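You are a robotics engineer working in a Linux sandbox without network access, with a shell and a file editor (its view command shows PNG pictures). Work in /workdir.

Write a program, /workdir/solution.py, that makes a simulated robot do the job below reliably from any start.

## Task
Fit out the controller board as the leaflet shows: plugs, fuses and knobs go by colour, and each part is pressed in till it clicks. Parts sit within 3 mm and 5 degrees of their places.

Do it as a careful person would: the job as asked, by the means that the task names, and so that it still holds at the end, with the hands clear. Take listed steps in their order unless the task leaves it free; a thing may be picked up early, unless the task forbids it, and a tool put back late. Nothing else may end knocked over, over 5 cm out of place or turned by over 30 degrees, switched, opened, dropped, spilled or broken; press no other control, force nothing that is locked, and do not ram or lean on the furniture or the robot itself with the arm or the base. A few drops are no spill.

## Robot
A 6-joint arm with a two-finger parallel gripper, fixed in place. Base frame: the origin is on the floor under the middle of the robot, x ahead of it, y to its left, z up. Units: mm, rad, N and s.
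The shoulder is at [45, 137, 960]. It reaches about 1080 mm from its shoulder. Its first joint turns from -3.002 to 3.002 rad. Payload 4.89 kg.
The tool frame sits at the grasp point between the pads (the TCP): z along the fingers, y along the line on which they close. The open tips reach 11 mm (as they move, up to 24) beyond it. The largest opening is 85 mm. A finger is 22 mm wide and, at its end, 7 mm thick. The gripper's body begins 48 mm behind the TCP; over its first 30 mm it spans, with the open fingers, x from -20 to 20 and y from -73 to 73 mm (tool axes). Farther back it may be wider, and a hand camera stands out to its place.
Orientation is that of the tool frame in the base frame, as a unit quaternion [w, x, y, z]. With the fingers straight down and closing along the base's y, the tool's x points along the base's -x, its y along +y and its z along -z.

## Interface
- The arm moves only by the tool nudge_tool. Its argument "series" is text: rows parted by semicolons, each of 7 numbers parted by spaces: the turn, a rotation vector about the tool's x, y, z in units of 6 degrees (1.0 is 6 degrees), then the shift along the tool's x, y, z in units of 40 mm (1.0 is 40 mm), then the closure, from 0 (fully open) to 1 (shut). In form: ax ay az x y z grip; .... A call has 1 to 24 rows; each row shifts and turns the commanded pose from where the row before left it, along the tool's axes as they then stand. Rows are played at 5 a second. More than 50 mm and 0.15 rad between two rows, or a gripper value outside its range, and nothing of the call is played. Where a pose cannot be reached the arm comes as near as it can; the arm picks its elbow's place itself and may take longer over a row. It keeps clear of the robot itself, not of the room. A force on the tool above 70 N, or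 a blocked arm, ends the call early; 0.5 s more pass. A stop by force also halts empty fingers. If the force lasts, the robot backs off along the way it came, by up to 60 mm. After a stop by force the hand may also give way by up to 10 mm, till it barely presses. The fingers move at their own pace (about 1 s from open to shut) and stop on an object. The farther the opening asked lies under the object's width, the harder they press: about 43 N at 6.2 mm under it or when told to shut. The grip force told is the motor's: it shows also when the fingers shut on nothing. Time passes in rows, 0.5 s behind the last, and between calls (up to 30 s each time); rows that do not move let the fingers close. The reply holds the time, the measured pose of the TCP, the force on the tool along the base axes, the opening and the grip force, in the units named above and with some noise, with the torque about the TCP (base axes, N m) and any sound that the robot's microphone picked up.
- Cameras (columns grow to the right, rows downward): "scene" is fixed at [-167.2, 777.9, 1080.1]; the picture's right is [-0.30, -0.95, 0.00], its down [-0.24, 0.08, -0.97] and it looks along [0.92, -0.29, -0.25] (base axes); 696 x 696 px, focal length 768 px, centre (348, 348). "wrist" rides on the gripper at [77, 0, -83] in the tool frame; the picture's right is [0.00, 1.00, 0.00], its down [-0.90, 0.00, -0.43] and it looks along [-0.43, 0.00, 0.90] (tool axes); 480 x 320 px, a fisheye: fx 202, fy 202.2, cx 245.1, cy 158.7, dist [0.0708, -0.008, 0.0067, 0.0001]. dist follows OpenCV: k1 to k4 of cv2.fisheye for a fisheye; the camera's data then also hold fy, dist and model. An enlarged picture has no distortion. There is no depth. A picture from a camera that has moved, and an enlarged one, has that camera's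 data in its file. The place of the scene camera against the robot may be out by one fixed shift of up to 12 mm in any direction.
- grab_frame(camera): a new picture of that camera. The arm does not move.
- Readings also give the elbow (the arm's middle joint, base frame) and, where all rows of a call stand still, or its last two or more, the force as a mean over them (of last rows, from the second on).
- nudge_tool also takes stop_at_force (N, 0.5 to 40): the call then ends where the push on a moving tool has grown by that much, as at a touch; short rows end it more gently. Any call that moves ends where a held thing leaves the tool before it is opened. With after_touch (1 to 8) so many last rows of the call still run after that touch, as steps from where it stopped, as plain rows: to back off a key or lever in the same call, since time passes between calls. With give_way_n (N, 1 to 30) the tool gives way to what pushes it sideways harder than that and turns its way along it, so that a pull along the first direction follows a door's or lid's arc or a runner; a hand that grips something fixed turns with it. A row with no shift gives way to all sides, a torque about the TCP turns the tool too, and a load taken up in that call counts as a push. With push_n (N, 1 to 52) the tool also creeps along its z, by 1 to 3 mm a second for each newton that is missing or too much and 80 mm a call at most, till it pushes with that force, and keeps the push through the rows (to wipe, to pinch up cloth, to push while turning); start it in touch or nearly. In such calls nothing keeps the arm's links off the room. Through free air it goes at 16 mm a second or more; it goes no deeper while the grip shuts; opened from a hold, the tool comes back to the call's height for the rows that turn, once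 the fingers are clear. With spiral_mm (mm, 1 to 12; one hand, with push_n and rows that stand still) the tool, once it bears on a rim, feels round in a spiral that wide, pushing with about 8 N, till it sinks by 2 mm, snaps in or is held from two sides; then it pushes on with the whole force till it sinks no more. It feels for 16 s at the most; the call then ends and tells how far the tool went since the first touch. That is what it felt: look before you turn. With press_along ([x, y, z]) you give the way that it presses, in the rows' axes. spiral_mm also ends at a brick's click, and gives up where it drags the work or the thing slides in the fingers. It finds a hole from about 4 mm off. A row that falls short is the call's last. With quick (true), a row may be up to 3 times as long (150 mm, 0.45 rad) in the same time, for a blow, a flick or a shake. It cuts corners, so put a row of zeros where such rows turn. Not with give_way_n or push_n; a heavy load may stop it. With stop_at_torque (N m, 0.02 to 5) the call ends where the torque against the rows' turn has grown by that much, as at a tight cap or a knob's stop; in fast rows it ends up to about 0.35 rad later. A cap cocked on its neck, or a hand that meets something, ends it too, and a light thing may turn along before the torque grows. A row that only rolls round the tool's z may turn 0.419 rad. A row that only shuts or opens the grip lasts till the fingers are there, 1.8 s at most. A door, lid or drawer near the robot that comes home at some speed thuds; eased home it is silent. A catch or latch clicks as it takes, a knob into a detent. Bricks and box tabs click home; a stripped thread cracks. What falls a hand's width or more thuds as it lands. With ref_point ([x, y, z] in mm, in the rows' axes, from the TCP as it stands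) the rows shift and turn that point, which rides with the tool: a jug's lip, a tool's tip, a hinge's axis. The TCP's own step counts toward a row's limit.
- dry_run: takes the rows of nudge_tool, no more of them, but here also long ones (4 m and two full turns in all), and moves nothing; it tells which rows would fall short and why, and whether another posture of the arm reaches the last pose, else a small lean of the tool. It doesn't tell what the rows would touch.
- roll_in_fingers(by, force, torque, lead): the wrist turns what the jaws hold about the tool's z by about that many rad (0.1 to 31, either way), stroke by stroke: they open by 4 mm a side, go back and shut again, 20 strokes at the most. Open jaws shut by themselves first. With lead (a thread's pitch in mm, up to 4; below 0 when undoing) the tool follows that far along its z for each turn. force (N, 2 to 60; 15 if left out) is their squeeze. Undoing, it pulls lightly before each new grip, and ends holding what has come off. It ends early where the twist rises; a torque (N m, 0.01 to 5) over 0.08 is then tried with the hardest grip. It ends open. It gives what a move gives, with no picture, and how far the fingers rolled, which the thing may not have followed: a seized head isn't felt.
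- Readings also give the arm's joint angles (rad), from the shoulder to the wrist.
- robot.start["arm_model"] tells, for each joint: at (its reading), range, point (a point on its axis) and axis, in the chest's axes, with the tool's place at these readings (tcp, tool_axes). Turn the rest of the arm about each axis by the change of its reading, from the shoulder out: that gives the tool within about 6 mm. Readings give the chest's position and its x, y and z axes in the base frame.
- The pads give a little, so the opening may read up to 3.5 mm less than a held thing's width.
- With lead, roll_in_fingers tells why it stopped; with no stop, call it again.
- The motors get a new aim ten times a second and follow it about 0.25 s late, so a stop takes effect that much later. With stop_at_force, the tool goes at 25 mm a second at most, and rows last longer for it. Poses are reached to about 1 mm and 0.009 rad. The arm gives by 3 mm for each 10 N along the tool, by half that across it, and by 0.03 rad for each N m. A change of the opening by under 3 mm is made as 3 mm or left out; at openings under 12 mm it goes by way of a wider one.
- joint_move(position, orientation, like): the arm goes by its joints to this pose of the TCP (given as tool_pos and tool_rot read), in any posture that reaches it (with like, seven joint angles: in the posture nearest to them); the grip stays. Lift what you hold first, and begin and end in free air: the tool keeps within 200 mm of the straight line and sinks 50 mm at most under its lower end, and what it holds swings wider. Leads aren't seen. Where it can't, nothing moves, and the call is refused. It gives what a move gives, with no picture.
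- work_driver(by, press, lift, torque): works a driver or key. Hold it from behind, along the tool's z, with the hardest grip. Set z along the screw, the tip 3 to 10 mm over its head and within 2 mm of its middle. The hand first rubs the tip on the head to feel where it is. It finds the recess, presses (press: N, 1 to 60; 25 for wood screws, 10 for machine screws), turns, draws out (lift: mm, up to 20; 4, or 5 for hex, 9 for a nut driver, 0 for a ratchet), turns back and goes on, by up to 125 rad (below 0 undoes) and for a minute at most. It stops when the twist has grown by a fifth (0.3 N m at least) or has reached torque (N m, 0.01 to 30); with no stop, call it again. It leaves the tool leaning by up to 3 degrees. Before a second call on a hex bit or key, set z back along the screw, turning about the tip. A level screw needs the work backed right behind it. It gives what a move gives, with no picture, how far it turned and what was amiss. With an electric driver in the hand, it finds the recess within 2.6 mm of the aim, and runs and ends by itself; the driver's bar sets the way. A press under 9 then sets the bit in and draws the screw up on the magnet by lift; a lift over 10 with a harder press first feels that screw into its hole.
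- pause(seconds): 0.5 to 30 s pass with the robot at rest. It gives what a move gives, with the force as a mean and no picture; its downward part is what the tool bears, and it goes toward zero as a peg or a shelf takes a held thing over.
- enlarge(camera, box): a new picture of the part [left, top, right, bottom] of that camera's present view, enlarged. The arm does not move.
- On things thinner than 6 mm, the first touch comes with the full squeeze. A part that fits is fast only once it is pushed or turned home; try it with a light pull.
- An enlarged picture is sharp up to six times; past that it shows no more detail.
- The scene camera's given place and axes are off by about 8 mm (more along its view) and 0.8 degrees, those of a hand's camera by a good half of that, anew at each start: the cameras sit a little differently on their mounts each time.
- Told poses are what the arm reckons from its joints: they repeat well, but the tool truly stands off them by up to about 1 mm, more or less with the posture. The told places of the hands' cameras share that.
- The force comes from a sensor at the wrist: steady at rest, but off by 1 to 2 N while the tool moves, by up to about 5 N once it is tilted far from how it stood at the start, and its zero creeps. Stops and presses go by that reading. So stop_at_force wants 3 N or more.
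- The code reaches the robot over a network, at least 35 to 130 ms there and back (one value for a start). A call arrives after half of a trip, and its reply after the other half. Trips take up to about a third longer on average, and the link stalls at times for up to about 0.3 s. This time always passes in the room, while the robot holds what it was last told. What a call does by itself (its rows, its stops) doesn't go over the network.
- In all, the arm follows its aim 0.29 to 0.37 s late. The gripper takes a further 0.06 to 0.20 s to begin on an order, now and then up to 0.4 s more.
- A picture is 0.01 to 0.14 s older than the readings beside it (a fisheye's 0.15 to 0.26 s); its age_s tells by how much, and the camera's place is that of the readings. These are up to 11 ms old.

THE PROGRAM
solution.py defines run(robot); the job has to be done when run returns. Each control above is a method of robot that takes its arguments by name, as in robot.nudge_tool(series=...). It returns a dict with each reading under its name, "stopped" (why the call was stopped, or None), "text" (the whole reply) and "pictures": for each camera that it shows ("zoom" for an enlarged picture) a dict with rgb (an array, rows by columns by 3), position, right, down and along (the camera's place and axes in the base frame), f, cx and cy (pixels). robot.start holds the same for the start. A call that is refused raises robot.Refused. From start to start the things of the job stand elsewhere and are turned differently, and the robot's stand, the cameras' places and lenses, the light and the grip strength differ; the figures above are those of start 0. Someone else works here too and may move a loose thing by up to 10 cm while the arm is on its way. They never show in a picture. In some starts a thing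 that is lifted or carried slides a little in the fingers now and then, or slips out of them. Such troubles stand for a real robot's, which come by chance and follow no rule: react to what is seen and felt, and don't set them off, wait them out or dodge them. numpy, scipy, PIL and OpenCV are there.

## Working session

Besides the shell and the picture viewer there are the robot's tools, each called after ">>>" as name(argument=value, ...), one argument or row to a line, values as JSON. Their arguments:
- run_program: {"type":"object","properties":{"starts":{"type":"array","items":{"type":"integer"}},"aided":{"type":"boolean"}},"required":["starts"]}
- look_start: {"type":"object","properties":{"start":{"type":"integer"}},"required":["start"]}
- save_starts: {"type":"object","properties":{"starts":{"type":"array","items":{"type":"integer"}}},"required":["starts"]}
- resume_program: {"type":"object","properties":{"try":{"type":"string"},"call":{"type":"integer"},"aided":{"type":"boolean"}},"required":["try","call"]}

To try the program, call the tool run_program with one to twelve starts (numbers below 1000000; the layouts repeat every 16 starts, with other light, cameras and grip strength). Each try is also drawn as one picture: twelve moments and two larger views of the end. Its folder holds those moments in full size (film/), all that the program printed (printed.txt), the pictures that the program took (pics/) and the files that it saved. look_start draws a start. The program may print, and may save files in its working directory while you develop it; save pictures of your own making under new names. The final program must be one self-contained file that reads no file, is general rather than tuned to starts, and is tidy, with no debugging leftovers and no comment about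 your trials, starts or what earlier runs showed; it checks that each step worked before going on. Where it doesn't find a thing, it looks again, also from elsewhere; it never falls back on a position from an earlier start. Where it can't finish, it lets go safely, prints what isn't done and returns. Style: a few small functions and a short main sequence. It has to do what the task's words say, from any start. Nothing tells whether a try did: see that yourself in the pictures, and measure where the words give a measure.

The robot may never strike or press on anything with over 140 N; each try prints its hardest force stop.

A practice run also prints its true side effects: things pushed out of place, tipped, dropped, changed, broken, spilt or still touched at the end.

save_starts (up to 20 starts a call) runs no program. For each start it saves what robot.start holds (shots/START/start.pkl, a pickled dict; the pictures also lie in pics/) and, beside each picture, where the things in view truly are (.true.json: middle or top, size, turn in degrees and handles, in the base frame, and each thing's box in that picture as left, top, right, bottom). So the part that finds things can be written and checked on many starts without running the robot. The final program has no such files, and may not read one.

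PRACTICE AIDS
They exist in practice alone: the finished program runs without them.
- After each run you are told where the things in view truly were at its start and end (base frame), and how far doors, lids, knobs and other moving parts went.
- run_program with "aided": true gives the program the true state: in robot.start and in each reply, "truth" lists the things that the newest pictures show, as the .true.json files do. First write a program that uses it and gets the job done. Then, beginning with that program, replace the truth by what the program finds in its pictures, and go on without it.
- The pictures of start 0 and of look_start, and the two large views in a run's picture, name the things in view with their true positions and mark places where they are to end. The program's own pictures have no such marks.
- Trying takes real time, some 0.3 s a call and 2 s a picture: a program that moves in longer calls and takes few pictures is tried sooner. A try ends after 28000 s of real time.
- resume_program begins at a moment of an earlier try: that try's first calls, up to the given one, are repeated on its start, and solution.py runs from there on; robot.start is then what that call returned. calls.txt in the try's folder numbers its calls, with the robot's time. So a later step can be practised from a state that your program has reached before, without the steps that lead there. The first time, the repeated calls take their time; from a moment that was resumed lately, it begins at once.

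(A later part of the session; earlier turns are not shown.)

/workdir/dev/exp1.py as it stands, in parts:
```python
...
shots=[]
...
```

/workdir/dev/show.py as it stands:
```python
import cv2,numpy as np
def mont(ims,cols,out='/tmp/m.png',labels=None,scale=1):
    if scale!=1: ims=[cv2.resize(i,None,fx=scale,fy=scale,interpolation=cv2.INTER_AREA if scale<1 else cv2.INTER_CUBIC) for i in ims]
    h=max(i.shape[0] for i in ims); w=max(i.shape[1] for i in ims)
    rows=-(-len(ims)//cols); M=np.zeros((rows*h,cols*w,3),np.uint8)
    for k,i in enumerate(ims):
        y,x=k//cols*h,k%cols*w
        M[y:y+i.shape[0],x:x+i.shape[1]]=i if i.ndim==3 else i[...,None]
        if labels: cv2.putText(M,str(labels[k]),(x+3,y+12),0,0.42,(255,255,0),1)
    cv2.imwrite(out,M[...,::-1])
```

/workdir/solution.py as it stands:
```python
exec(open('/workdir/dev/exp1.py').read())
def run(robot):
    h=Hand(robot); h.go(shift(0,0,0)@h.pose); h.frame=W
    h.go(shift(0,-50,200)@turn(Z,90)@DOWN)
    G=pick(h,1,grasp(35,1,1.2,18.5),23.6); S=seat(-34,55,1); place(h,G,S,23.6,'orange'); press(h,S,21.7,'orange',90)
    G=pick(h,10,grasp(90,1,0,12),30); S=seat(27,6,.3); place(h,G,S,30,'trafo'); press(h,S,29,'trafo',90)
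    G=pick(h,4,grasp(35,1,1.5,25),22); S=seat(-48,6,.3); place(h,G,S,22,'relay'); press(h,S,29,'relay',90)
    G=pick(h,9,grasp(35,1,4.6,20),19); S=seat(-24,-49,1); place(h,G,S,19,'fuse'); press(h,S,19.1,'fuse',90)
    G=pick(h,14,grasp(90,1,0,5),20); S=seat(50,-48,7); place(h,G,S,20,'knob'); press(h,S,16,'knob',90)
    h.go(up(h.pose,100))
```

>>> run_program(
  starts=[0],
)

```text
start 0: the program ran to its end; ended at 309 s after 171 calls; force stops 0; side effects: none; picture: runs/010_start0/film.png
truly, at the start (base frame, mm): green terminal plug middle [547.0, 813.0, 758.0], turned 94.0 degrees; orange terminal plug middle [562.0, 752.0, 763.0], turned -30.0 degrees; blue terminal plug middle [641.0, 721.0, 758.0], turned -62.0 degrees; grey terminal plug middle [625.0, 665.0, 768.0], turned -45.0 degrees; white relay middle [457.0, 608.0, 764.0], turned 94.0 degrees; white relay middle [505.0, 645.0, 764.0], turned 175.0 degrees; white relay middle [692.0, 678.0, 758.0], turned -96.0 degrees; red fuse middle [479.0, 566.0, 753.0], turned -141.0 degrees; blue fuse middle [505.0, 559.0, 759.0], turned 27.0 degrees; yellow fuse middle [360.0, 672.0, 753.0], turned 120.0 degrees; plug-in transformer middle [642.0, 392.0, 765.0], turned 66.0 degrees; purple driver card middle [817.0, 404.0, 763.0], turned 48.0 degrees; purple driver card middle [886.0, 277.0, 763.0], turned 94.0 degrees; red knob middle [846.0, 247.0, 764.0], turned -31.0 degrees; white knob middle [757.0, 355.0, 764.0], turned -45.0 degrees; blue knob middle [794.0, 242.0, 758.0], turned 23.0 degrees
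truly, at the end (base frame, mm): green terminal plug middle [548.0, 813.0, 758.0], turned 94.0 degrees; orange terminal plug middle [564.0, 753.0, 763.0], turned -30.0 degrees; blue terminal plug middle [642.0, 721.0, 758.0], turned -60.0 degrees; grey terminal plug middle [626.0, 665.0, 768.0], turned -45.0 degrees; white relay middle [657.0, 555.0, 787.0], turned 135.0 degrees; white relay middle [506.0, 645.0, 764.0], turned 175.0 degrees; white relay middle [692.0, 678.0, 758.0], turned -96.0 degrees; red fuse middle [479.0, 566.0, 753.0], turned -141.0 degrees; blue fuse middle [505.0, 559.0, 759.0], turned 27.0 degrees; yellow fuse middle [360.0, 672.0, 753.0], turned 120.0 degrees; plug-in transformer middle [710.0, 502.0, 787.0], turned 136.0 degrees; purple driver card middle [818.0, 405.0, 763.0], turned 48.0 degrees; purple driver card middle [886.0, 278.0, 763.0], turned 94.0 degrees; red knob middle [847.0, 247.0, 764.0], turned -31.0 degrees; white knob middle [688.0, 447.0, 786.0], turned 128.0 degrees; blue knob middle [794.0, 242.0, 758.0], turned 23.0 degrees
e commanded pose now lies on the row's line, as far along as the tool got"}
part [ 0.15 -0.93  7.94 -0.01  0.   -0.01]
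273.3 open p=[ 49.83 -48.5   65.2 ] F=[ 0.14 -0.28  0.4 ] w=25.2 g=0.1  {'mean force': [0.18, 0.52, 0.42]}
286.9 press touch p=[ 50.04 -47.44  69.2 ] F=[-0.49 -0.21  1.  ] w=0.0 g=32.8 stopped in row 13: the force on the tool changed by as much as was asked; the commanded pose now lies on the row's line, as far along as the tool got {'stopped in row 13': "the force on the tool changed by as much as was asked; the commanded pose now lies on the row's line, as far along as the tool got"}
above seat 0.6000000000000512
288.3 0.50 p=[ 50.11 -47.37  69.1 ] F=[-0.28 -0.71  3.9 ] w=0.0 g=32.7  {'mean force': [-0.77, -0.37, 4.21]}
289.6 0.40 p=[ 50.18 -47.3   69.  ] F=[-0.64 -1.63  6.2 ] w=0.0 g=32.8  {'mean force': [-1.46, -0.78, 6.36]}
291.0 0.30 p=[ 50.04 -47.44  68.9 ] F=[ 0.99 -1.7   9.9 ] w=0.0 g=33.4  {'mean force': [-0.34, -1.43, 9.68]}
292.3 0.20 p=[ 50.18 -47.3   68.8 ] F=[-0.49 -3.04 12.1 ] w=0.0 g=32.7  {'mean force': [-2.71, -1.65, 12.18]}
293.6 0.10 p=[ 50.25 -47.37  68.7 ] F=[-1.13 -4.1  16.  ] w=0.0 g=33.1  {'mean force': [-3.12, -2.05, 15.97]}
294.9 -0.90 p=[ 50.18 -47.58  67.7 ] F=[ 0.49 -2.9  16.2 ] w=0.0 g=33.3  {'mean force': [-1.98, -2.3, 16.35], 'heard': 'snap'}
296.3 -0.90 p=[ 50.25 -47.51  67.7 ] F=[-1.7  -4.53 19.8 ] w=0.0 g=32.5  {'mean force': [-4.48, -2.35, 19.98]}
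297.6 -1.00 p=[ 50.25 -47.51  67.6 ] F=[-1.91 -6.15 24.  ] w=0.0 g=33.0  {'mean force': [-5.53, -2.83, 23.59]}
298.9 -1.00 p=[ 50.25 -47.51  67.6 ] F=[-0.42 -4.81 25.8 ] w=0.0 g=33.1  {'mean force': [-3.71, -3.27, 25.5]}
300.3 -1.00 p=[ 50.4  -47.37  67.6 ] F=[-2.05 -7.28 30.1 ] w=0.0 g=33.1  {'mean force': [-6.86, -3.69, 29.52]}
301.6 -1.00 p=[ 50.4  -47.37  67.6 ] F=[-0.49 -6.29 31.4 ] w=0.0 g=32.8  {'mean force': [-5.07, -4.1, 31.36]}
303.0 -1.10 p=[ 50.25 -47.23  67.5 ] F=[-1.06 -7.14 35.4 ] w=0.0 g=32.8  {'mean force': [-5.87, -4.32, 35.07]}
time_s: 303.0
tool_pos: [688.2, 446.9, 817.5]
tool_rot: [0.003, -0.384, 0.923, -0.002]
wrist_force: [-5.8, -4.3, 35.4]
mean force: [-5.87, -4.32, 35.07]
wrist_torque: [-0.07, 0.12, 0.12]
gripper_width: 0.0
finger_force: 32.8
joint angles: [0.445, 0.834, 0.0, 1.236, 2.073, 1.574, -0.344]
elbow: [340.9, 142.0, 1246.1]
joints allow a turn about the tool's z of: [3.316, -2.618]
chest position: [-0.9, -0.3, 959.9]
chest axes: [[1.0, 0.0, 0.0009], [0.0, 1.0, 0.0006], [-0.0009, -0.0006, 1.0]]
above seat -0.4999999999999716
```

```bash
cd /workdir; sed -e "s/stopped in row [0-9]*: the force.*/STOP/" -e "s/{'mean force': \[\([^]]*\)\]/m=\1/" runs/010_start0/printed.txt | grep -v -E "^(time_s|tool_|wrist_|mean force|gripper_w|finger_f|joint|elbow|chest)" | cut -c1-150
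```

```text
pick 1 (np.True_, np.float64(-0.2243757740806164))
10.3 at grasp p=[-248.43   58.7    39.9 ] F=[0.28 2.26 1.1 ] w=32.7 g=0.0 STOP
[-3.94 -0.41 -5.13 -0.   -0.01 -0.  ]
11.6 closed p=[-248.36   58.48   40.4 ] F=[0.14 1.84 2.1 ] w=0.0 g=33.5 stopped in row 1: the held thing left the tool; the commanded pose is now the 
12.5 lifted p=[-248.14   58.27   64.1 ] F=[0.35 2.05 0.1 ] w=0.0 g=34.9 stopped in row 2: the held thing left the tool; the commanded pose is now the 
place (np.False_, np.float64(2.977103039026354))
[-0.06 -0.24 -0.3   0.    0.    0.  ]
24.2 touch p=[-34.25  27.37  51.8 ] F=[0.21 2.9  2.3 ] w=0.0 g=34.7  m=2.1, 2.09, 1.95}
part [ 0.34  0.12 -3.16 -0.   -0.    0.  ]
25.6 open p=[-34.32  27.3   51.8 ] F=[0.21 3.04 2.3 ] w=28.8 g=0.0  m=2.09, 2.16, 2.01}
39.7 press touch p=[-34.32  55.02  66.2 ] F=[-0.07  0.35  0.5 ] w=0.0 g=34.7  m=-0.18, 0.24, 0.38}
above seat -2.0999999999999517
41.0 -3.90 p=[-34.17  55.16  64.4 ] F=[-0.57 -0.28  0.1 ] w=0.0 g=34.7  m=-0.43, 0.21, 0.33}
42.4 -5.00 p=[-34.25  55.23  63.3 ] F=[0.14 0.   0.3 ] w=0.0 g=34.4  m=-0.25, 0.09, 0.23}
43.7 -7.20 p=[-34.03  55.16  61.1 ] F=[0.14 0.   0.  ] w=0.0 g=34.7  m=-0.17, -0.01, 0.24}
45.1 -8.90 p=[-34.25  55.23  59.4 ] F=[0.  0.  0.5] w=0.0 g=34.9  m=-0.08, -0.02, 0.52}
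46.4 -9.80 p=[-34.25  55.09  58.5 ] F=[ 0.07 -0.07  0.2 ] w=0.0 g=34.4  m=-0.07, 0.18, 0.48}
47.8 -11.80 p=[-34.25  55.09  56.5 ] F=[-0.14  0.14  0.2 ] w=0.0 g=35.0  m=0.04, 0.04, 0.35}
49.1 -13.60 p=[-34.17  55.16  54.7 ] F=[-0.35 -0.07  1.2 ] w=0.0 g=35.0  m=-0.3, 0.03, 0.97}
50.4 -13.60 p=[-34.25  55.09  54.7 ] F=[-0.35 -0.21  3.  ] w=0.0 g=34.5  m=-0.42, 0.09, 2.82}
51.8 -13.70 p=[-34.25  55.09  54.6 ] F=[-0.21 -1.48  6.7 ] w=0.0 g=32.9  m=-1.16, -0.52, 6.49}
53.1 -13.70 p=[-34.17  55.16  54.6 ] F=[-0.64 -1.63  8.3 ] w=0.0 g=33.0  m=-1.52, -0.81, 8.31}
54.4 -13.70 p=[-34.17  55.16  54.6 ] F=[-0.85 -2.55 11.9 ] w=0.0 g=32.0  m=-2.41, -1.36, 11.72}
55.8 -13.70 p=[-34.17  55.16  54.6 ] F=[-0.78 -3.75 15.4 ] w=0.0 g=32.9  m=-3.2, -1.9, 15.16}
above seat -2.299999999999997
pick 10 (np.True_, np.float64(-2.309505974043192))
70.2 at grasp p=[  54.28 -119.28   36.4 ] F=[ 0.07 -0.07  0.3 ] w=38.7 g=0.1  m=-0.14, 0.06, 0.25}
[-1.17 -0.26 -0.19 -0.   -0.    0.  ]
71.5 closed p=[  54.28 -119.28   36.5 ] F=[-0.14 -0.14  0.5 ] w=30.0 g=43.3  m=-0.11, 0.1, 0.47}
73.0 lifted p=[  54.5  -119.21   76.6 ] F=[-0.21 -0.35 -0.5 ] w=30.0 g=42.8  
place (np.True_, np.float64(2.8534200094390356))
[-0.02  0.2  -0.11 -0.    0.   -0.  ]
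86.3 touch p=[26.85  4.89 62.7 ] F=[-0.92  1.06  0.5 ] w=30.0 g=42.8 STOP
part [ 0.08 -0.23  4.51 -0.    0.   -0.  ]
88.2 open p=[26.99  4.89 62.7 ] F=[-0.28 -0.14  0.3 ] w=34.8 g=0.0  m=-0.36, 0.29, 0.2}
101.9 press touch p=[27.63  6.37 76.5 ] F=[-0.14 -0.28  0.9 ] w=0.0 g=34.8 STOP
above seat 1.5999999999999943
103.3 1.50 p=[27.7   6.44 76.4 ] F=[-0.28 -0.42  4.2 ] w=0.0 g=33.4  m=-0.8, -0.16, 4.19}
104.6 1.50 p=[27.7   6.44 76.4 ] F=[-0.35 -1.06  6.6 ] w=0.0 g=33.0  m=-1.28, -0.39, 6.24}
105.9 1.40 p=[27.7   6.44 76.3 ] F=[-1.06 -2.05  9.6 ] w=0.0 g=32.7  m=-2.07, -0.92, 9.79}
107.3 1.40 p=[27.7   6.44 76.3 ] F=[-0.85 -2.55 11.7 ] w=0.0 g=32.8  m=-2.54, -1.12, 11.71}
108.6 1.30 p=[27.7   6.58 76.2 ] F=[-0.85 -3.39 15.1 ] w=0.0 g=33.0  m=-3.3, -1.56, 15.22}
109.9 1.30 p=[27.7   6.58 76.2 ] F=[-1.34 -4.03 17.3 ] w=0.0 g=32.7  m=-3.81, -1.82, 17.18}
111.3 1.30 p=[27.7   6.58 76.2 ] F=[-1.48 -5.02 20.7 ] w=0.0 g=33.0  m=-4.57, -2.29, 20.75}
112.6 1.20 p=[27.77  6.65 76.1 ] F=[-1.98 -5.94 24.6 ] w=0.0 g=32.4  m=-5.38, -2.71, 24.09}
113.9 1.20 p=[27.77  6.65 76.1 ] F=[-1.63 -6.29 26.3 ] w=0.0 g=32.6  m=-5.85, -3.02, 26.27}
115.2 0.20 p=[27.56  6.58 75.1 ] F=[-2.76 -7.42 28.5 ] w=0.0 g=32.9  m=-6.79, -3.25, 28.42, 'heard': 'snap'}
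116.6 0.20 p=[27.49  6.65 75.1 ] F=[-2.47 -7.28 30.  ] w=0.0 g=32.7  m=-6.72, -3.36, 29.8}
117.9 0.20 p=[27.49  6.65 75.1 ] F=[-2.62 -7.99 33.1 ] w=0.0 g=33.1  m=-7.51, -3.89, 33.33}
above seat 0.3000000000000398
pick 4 (np.True_, np.float64(-2.624500835130786))
131.7 at grasp p=[-211.09  -78.91   37.4 ] F=[ 0.07 -0.21  1.2 ] w=30.9 g=0.0 STOP
[-1.53 -0.41 -1.79 -0.   -0.    0.  ]
133.0 closed p=[-211.09  -78.91   37.5 ] F=[0.42 0.28 1.1 ] w=21.9 g=43.2  m=0.17, -0.11, 0.94}
134.5 lifted p=[-210.74  -79.54   77.7 ] F=[-0.21  0.07  0.  ] w=21.9 g=43.2  
place (np.False_, np.float64(2.9793808298522833))
[-0.11 -0.1   0.38  0.    0.   -0.  ]
149.1 touch p=[-48.46 -16.96  67.6 ] F=[0.49 3.32 2.9 ] w=21.9 g=42.8 STOP
part [ 0.49 -0.37  7.02 -0.    0.    0.  ]
150.3 open p=[-48.53 -17.03  67.5 ] F=[0.42 3.25 2.  ] w=26.7 g=0.1  m=2.65, 2.14, 2.18}
163.6 press touch p=[-48.18   6.37  81.9 ] F=[-0.49  0.07  0.6 ] w=0.0 g=34.5 STOP
above seat 6.999999999999972
164.9 7.00 p=[-48.18   6.37  81.9 ] F=[-0.64 -0.07  2.8 ] w=0.0 g=34.2  m=-0.31, -0.04, 2.56}
166.2 6.80 p=[-48.25   6.44  81.7 ] F=[-0.71 -0.99  5.9 ] w=0.0 g=33.0  m=-1.01, -0.37, 5.78}
167.6 6.50 p=[-48.25   6.44  81.4 ] F=[-0.49 -1.2   7.5 ] w=0.0 g=32.7  m=-1.37, -0.66, 7.59}
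168.9 5.30 p=[-48.03   6.51  80.2 ] F=[-0.42 -2.12  9.6 ] w=0.0 g=32.9  m=-1.84, -0.98, 9.49}
170.2 4.90 p=[-48.03   6.51  79.8 ] F=[-0.57 -2.26 11.  ] w=0.0 g=33.4  m=-2.16, -1.33, 11.11}
171.6 4.20 p=[-47.89   6.51  79.1 ] F=[-0.78 -3.32 13.1 ] w=0.0 g=33.2  m=-2.61, -1.59, 13.04}
172.9 3.80 p=[-47.82   6.58  78.7 ] F=[-0.85 -3.68 14.7 ] w=0.0 g=33.3  m=-3.08, -1.91, 14.9}
174.2 0.10 p=[-48.1    6.44  75.  ] F=[-0.42 -2.83 11.6 ] w=0.0 g=32.9  m=-2.87, -1.51, 11.79, 'heard': 'snap'}
175.6 0.10 p=[-48.1    6.44  75.  ] F=[-0.85 -3.25 13.  ] w=0.0 g=33.5  m=-3.02, -2.03, 13.35}
176.9 0.10 p=[-48.03   6.51  75.  ] F=[-0.92 -4.6  17.  ] w=0.0 g=32.0  m=-3.74, -2.56, 16.94}
178.2 0.10 p=[-48.03   6.51  75.  ] F=[-1.2  -5.44 20.7 ] w=0.0 g=32.7  m=-4.53, -3.06, 20.47}
179.6 0.10 p=[-48.1    6.58  75.  ] F=[-1.06 -5.73 22.6 ] w=0.0 g=33.4  m=-5.01, -3.35, 22.58}
above seat 0.20000000000001705
pick 9 (np.True_, np.float64(-2.849410956375298))
195.1 at grasp p=[-334.98  -96.73   25.9 ] F=[-0.21 -0.64  1.2 ] w=27.9 g=0.1  m=-0.67, -0.3, 1.09}
[-0.13 -0.6   0.08  0.    0.    0.  ]
196.5 closed p=[-334.69  -96.58   25.6 ] F=[-0.07 -0.78  1.6 ] w=0.0 g=34.9  m=-0.28, -0.56, 2.46}
198.0 lifted p=[-334.69  -96.44   65.6 ] F=[-0.35 -0.92  0.1 ] w=0.0 g=35.0  
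place (np.False_, np.float64(2.926898556691105))
[ 0.71  0.15 -1.41 -0.    0.   -0.  ]
214.7 touch p=[-23.99 -72.68  52.7 ] F=[-0.14  3.39  2.3 ] w=0.0 g=34.8  m=2.43, 2.24, 2.15}
part [-0.04  0.12 -3.96  0.   -0.   -0.01]
216.2 open p=[-23.99 -72.68  52.7 ] F=[0.07 3.32 2.3 ] w=24.0 g=0.1  m=2.45, 2.24, 2.2}
230.7 press touch p=[-24.13 -48.92  62.7 ] F=[-0.71 -0.    0.2 ] w=0.0 g=34.6  m=-0.07, 0.36, 0.12}
above seat -2.9999999999999574
232.0 -4.90 p=[-24.13 -48.92  60.8 ] F=[-0.28 -0.   -0.1 ] w=0.0 g=34.9  m=-0.05, 0.19, 0.2}
233.3 -6.10 p=[-24.35 -48.85  59.6 ] F=[-0.07  0.49  0.2 ] w=0.0 g=34.4  m=-0.17, 0.31, 0.37}
234.7 -7.90 p=[-24.06 -48.85  57.8 ] F=[-0.21 -0.07  0.5 ] w=0.0 g=34.2  m=-0.19, 0.22, 0.18}
236.0 -9.00 p=[-24.06 -49.    56.7 ] F=[-0.07  0.07  0.5 ] w=0.0 g=34.1  m=-0.07, 0.27, 0.36}
237.3 -11.00 p=[-23.99 -49.07  54.7 ] F=[-0.14 -0.28  0.2 ] w=0.0 g=35.2  m=-0.14, 0.11, 0.12}
238.7 -12.10 p=[-24.06 -48.85  53.6 ] F=[-0.28 -0.28  2.7 ] w=0.0 g=33.3  m=-0.47, -0.1, 1.86}
240.0 -12.10 p=[-24.06 -48.85  53.6 ] F=[-0.57 -0.85  5.3 ] w=0.0 g=33.2  m=-0.92, -0.4, 4.86}
241.3 -12.20 p=[-24.06 -48.85  53.5 ] F=[-0.49 -2.47  8.9 ] w=0.0 g=33.4  m=-1.98, -1.15, 8.83}
242.7 -12.20 p=[-24.06 -48.85  53.5 ] F=[-0.49 -2.47 10.8 ] w=0.0 g=33.0  m=-2.59, -1.49, 10.86}
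244.1 -12.20 p=[-24.06 -48.85  53.5 ] F=[-1.56 -3.96 14.7 ] w=0.0 g=32.8  m=-3.59, -2.21, 14.67}
245.4 -12.20 p=[-24.06 -48.85  53.5 ] F=[-1.2  -5.73 19.  ] w=0.0 g=33.1  m=-4.6, -2.81, 18.27}
246.8 -12.20 p=[-24.06 -48.85  53.5 ] F=[-1.2  -5.87 20.8 ] w=0.0 g=33.2  m=-5.21, -3.23, 20.57}
above seat -2.9999999999999574
pick 14 (np.True_, np.float64(-0.7035265867348801))
258.8 at grasp p=[164.03 -63.42  34.6 ] F=[-0.07 -0.07  0.2 ] w=28.8 g=0.0  m=-0.11, -0.06, 0.41}
[-0.43 -0.13  0.44  0.    0.01  0.  ]
260.1 closed p=[164.03 -63.42  34.6 ] F=[ 0.   -0.14  0.6 ] w=19.2 g=42.7  m=-0.1, 0.03, 0.33}
261.6 lifted p=[164.24 -63.21  74.5 ] F=[-0.49 -0.21 -0.6 ] w=19.2 g=43.2  
place (np.True_, np.float64(2.798535997262153))
[ 0.14 -0.1   0.36 -0.    0.   -0.  ]
271.8 touch p=[ 49.83 -47.65  65.1 ] F=[-0.78  2.33  0.6 ] w=19.2 g=42.1 STOP
part [ 0.15 -0.93  7.94 -0.01  0.   -0.01]
273.3 open p=[ 49.83 -48.5   65.2 ] F=[ 0.14 -0.28  0.4 ] w=25.2 g=0.1  m=0.18, 0.52, 0.42}
286.9 press touch p=[ 50.04 -47.44  69.2 ] F=[-0.49 -0.21  1.  ] w=0.0 g=32.8 STOP
above seat 0.6000000000000512
288.3 0.50 p=[ 50.11 -47.37  69.1 ] F=[-0.28 -0.71  3.9 ] w=0.0 g=32.7  m=-0.77, -0.37, 4.21}
289.6 0.40 p=[ 50.18 -47.3   69.  ] F=[-0.64 -1.63  6.2 ] w=0.0 g=32.8  m=-1.46, -0.78, 6.36}
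291.0 0.30 p=[ 50.04 -47.44  68.9 ] F=[ 0.99 -1.7   9.9 ] w=0.0 g=33.4  m=-0.34, -1.43, 9.68}
292.3 0.20 p=[ 50.18 -47.3   68.8 ] F=[-0.49 -3.04 12.1 ] w=0.0 g=32.7  m=-2.71, -1.65, 12.18}
293.6 0.10 p=[ 50.25 -47.37  68.7 ] F=[-1.13 -4.1  16.  ] w=0.0 g=33.1  m=-3.12, -2.05, 15.97}
294.9 -0.90 p=[ 50.18 -47.58  67.7 ] F=[ 0.49 -2.9  16.2 ] w=0.0 g=33.3  m=-1.98, -2.3, 16.35, 'heard': 'snap'}
296.3 -0.90 p=[ 50.25 -47.51  67.7 ] F=[-1.7  -4.53 19.8 ] w=0.0 g=32.5  m=-4.48, -2.35, 19.98}
297.6 -1.00 p=[ 50.25 -47.51  67.6 ] F=[-1.91 -6.15 24.  ] w=0.0 g=33.0  m=-5.53, -2.83, 23.59}
298.9 -1.00 p=[ 50.25 -47.51  67.6 ] F=[-0.42 -4.81 25.8 ] w=0.0 g=33.1  m=-3.71, -3.27, 25.5}
300.3 -1.00 p=[ 50.4  -47.37  67.6 ] F=[-2.05 -7.28 30.1 ] w=0.0 g=33.1  m=-6.86, -3.69, 29.52}
301.6 -1.00 p=[ 50.4  -47.37  67.6 ] F=[-0.49 -6.29 31.4 ] w=0.0 g=32.8  m=-5.07, -4.1, 31.36}
303.0 -1.10 p=[ 50.25 -47.23  67.5 ] F=[-1.06 -7.14 35.4 ] w=0.0 g=32.8  m=-5.87, -4.32, 35.07}
above seat -0.4999999999999716
```

```bash
cd /workdir/dev; python3 -c "
import pickle
from show import mont
S=pickle.load(open('../runs/010_start0/shots.pkl','rb'))
print([s['tag'] for s in S])
S=[s for s in S if s['tag'].split()[0] in('trafo','relay','knob')]
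mont([s['rgb'][60:420,60:420] for s in S],4,labels=[s['tag'] for s in S])
"
```

```text
['orange hover', 'orange touch', 'orange loose', 'orange done', 'trafo hover', 'trafo touch', 'trafo loose', 'trafo done', 'relay hover', 'relay touch', 'relay loose', 'relay done', 'fuse hover', 'fuse touch', 'fuse loose', 'fuse done', 'knob hover', 'knob touch', 'knob loose', 'knob done']
```

View /tmp/m.png

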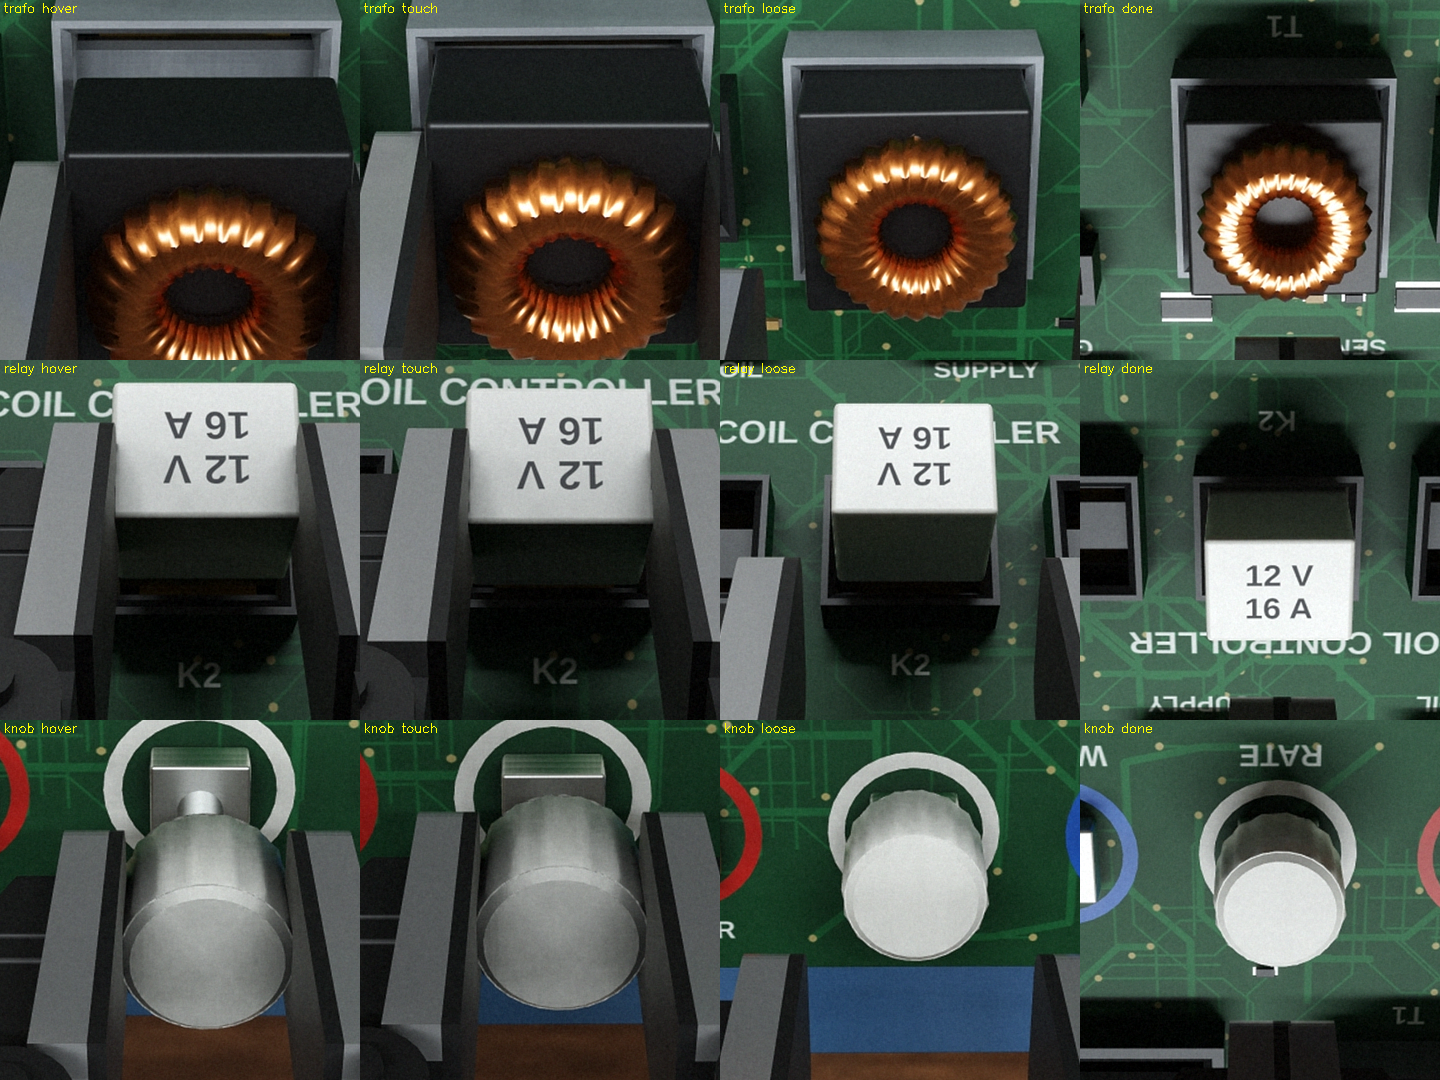

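```bash
cd /workdir/dev; python3 -c "
import pickle
from show import mont
for s in (1,7,20,37):
    S=pickle.load(open('../runs/008_start%d/shots.pkl'%s,'rb')); print(len(S),[(x['tag'],round(x['f'])) for x in S][:30])
ims=[]
for s in (1,7,20,37):
    S=pickle.load(open('../runs/008_start%d/shots.pkl'%s,'rb')); ims+=[S[0]['rgb']]+[S[k]['rgb'] for k in (-2,-5,-9)]
mont(ims,4,scale=.75)
"; cat ../runs/008_start1/solution.py
```

```text
26 [('top', 202), ('top', 477), (('cal', 0, 20), 647), (('cal', 0, -20), 647), (('cal', 100, 0), 648), (('cal', -100, 0), 602), (('survey', -100, -310, -85), 219), (('survey', -100, -310, 85), 112), (('survey', -100, -160, -85), 477), (('survey', -100, -160, 85), 342), (('survey', -100, 0, -120), 592), (('fish', -100), 202), (('survey', -100, 160, -85), 448), (('survey', -100, 160, 50), 234), (('survey', -100, 300, -85), 181), (('survey', -100, 300, 50), 235), (('survey', 80, 300, -85), 608), (('survey', 80, 300, 50), 611), (('survey', 80, 160, -85), 609), (('survey', 80, 160, 50), 609), (('survey', 80, 0, -120), 647), (('fish', 80), 202), (('survey', 80, -160, -85), 594), (('survey', 80, -160, 85), 596), (('survey', 80, -310, -85), 596), (('survey', 80, -310, 85), 596)]
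26 [('top', 202), ('top', 477), (('cal', 0, 20), 648), (('cal', 0, -20), 648), (('cal', 100, 0), 648), (('cal', -100, 0), 599), (('survey', -100, -310, -85), 236), (('survey', -100, -310, 85), 112), (('survey', -100, -160, -85), 494), (('survey', -100, -160, 85), 384), (('survey', -100, 0, -120), 583), (('fish', -100), 202), (('survey', -100, 160, -85), 438), (('survey', -100, 160, 50), 426), (('survey', -100, 300, -85), 210), (('survey', -100, 300, 50), 235), (('survey', 80, 300, -85), 618), (('survey', 80, 300, 50), 597), (('survey', 80, 160, -85), 608), (('survey', 80, 160, 50), 611), (('survey', 80, 0, -120), 648), (('fish', 80), 202), (('survey', 80, -160, -85), 595), (('survey', 80, -160, 85), 596), (('survey', 80, -310, -85), 596), (('survey', 80, -310, 85), 596)]
26 [('top', 202), ('top', 477), (('cal', 0, 20), 647), (('cal', 0, -20), 648), (('cal', 100, 0), 648), (('cal', -100, 0), 603), (('survey', -100, -310, -85), 226), (('survey', -100, -310, 85), 112), (('survey', -100, -160, -85), 486), (('survey', -100, -160, 85), 356), (('survey', -100, 0, -120), 589), (('fish', -100), 202), (('survey', -100, 160, -85), 447), (('survey', -100, 160, 50), 370), (('survey', -100, 300, -85), 188), (('survey', -100, 300, 50), 235), (('survey', 80, 300, -85), 609), (('survey', 80, 300, 50), 610), (('survey', 80, 160, -85), 609), (('survey', 80, 160, 50), 610), (('survey', 80, 0, -120), 647), (('fish', 80), 202), (('survey', 80, -160, -85), 594), (('survey', 80, -160, 85), 597), (('survey', 80, -310, -85), 592), (('survey', 80, -310, 85), 598)]
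26 [('top', 202), ('top', 477), (('cal', 0, 20), 648), (('cal', 0, -20), 648), (('cal', 100, 0), 647), (('cal', -100, 0), 600), (('survey', -100, -310, -85), 232), (('survey', -100, -310, 85), 112), (('survey', -100, -160, -85), 492), (('survey', -100, -160, 85), 368), (('survey', -100, 0, -120), 586), (('fish', -100), 202), (('survey', -100, 160, -85), 442), (('survey', -100, 160, 50), 399), (('survey', -100, 300, -85), 199), (('survey', -100, 300, 50), 235), (('survey', 80, 300, -85), 608), (('survey', 80, 300, 50), 609), (('survey', 80, 160, -85), 609), (('survey', 80, 160, 50), 610), (('survey', 80, 0, -120), 648), (('fish', 80), 202), (('survey', 80, -160, -85), 594), (('survey', 80, -160, 85), 596), (('survey', 80, -310, -85), 594), (('survey', 80, -310, 85), 597)]
import sys, os, time, cv2
sys.path.insert(0,'/workdir/dev')
from base import *
def run(robot):
    print(time.time())
    t0=time.time()
    a=Arm(robot); s=robot.start['pictures']['scene']; im=cv2.blur(s['rgb'].astype(float),(3,3))
    m=((im[...,1]>1.35*im[...,0])&(im[...,1]>1.15*im[...,2])&(im[...,1]>30)).astype(np.uint8)
    m=cv2.morphologyEx(m,cv2.MORPH_CLOSE,np.ones((7,7)))
    n,l,st,c=cv2.connectedComponentsWithStats(m); k=1+np.argmax(st[1:,4]); u,v=c[k]
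    d=s['along']+s['right']*(u-s['cx'])/s['f']+s['down']*(v-s['cy'])/s['f']; O=s['position']+d*(772-s['position'][2])/d[2]
    B=Rz(np.radians(-45))
    def tool(yaw,tilt=0): return Rz(np.radians(45+yaw))@Ry(np.radians(-tilt))@DOWN
    a.go(O+B@[0,-60,230],tool(0)); a.frame('top'); a.zoom(O,90,'top')
    for yaw,tilt,du,dv in ((0,20,0,0),(0,-20,0,0),(100,0,50,0),(-100,0,-50,0)):
        R=tool(yaw,tilt); P=O+B@[du,dv,0]
        a.go(tool_for_cam(P,230,R),R,settle=3); a.zoom(P,70,('cal',yaw,tilt))
    for yaw,us,vs in ((-100,(-310,-160),(-85,85)),(-100,(0,),(-120,)),(-100,(160,300),(-85,50)),(80,(300,160),(-85,50)),(80,(0,),(-120,)),(80,(-160,-310),(-85,85))):
        for u in us:
            P=O+B@[u,np.mean(vs),-15]; R=tool(yaw)
            p=tool_for_cam(P,290,R); r=np.linalg.norm(p[:2]-[60,0]); p[:2]=[60,0]+(p[:2]-[60,0])*min(1,880/r)
            a.go(p,R,settle=3)
            for v in vs: a.zoom(O+B@[u,v,-15],70,('survey',yaw,u,v))
            if u==0: a.frame(('fish',yaw))
    a.dump(); print(O,time.time())
```

View /tmp/m.png

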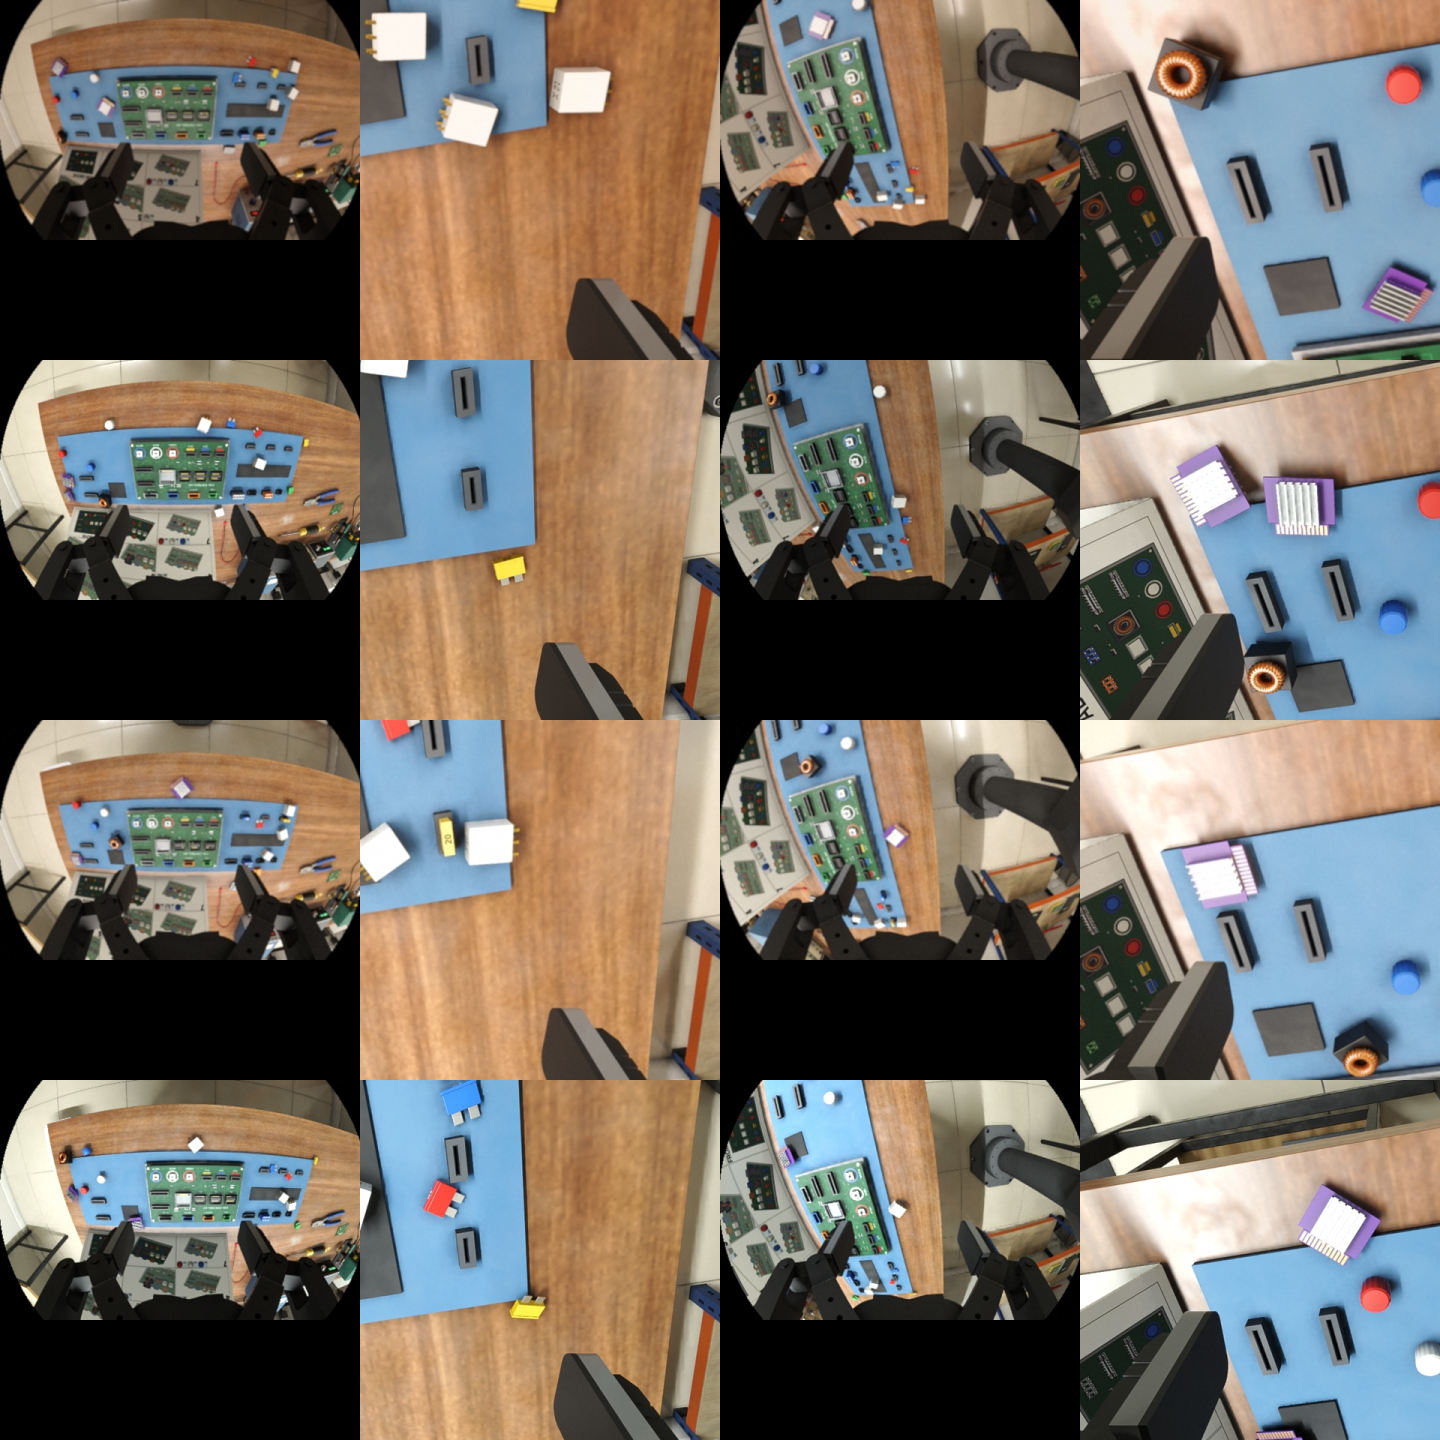

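```bash
cd /workdir/dev; python3 -c "
import pickle
from show import mont
S=pickle.load(open('../runs/006_start0/shots.pkl','rb'))
ims=[]
for i in (0,1,2,3,4,7,8,9,10,11,13,14,15):
    for k in (0,2): ims.append(S[36+4*i+k]['rgb'][90:390,90:390])
mont(ims[:24],6,scale=.8)
"
```

```text
(no output)
```

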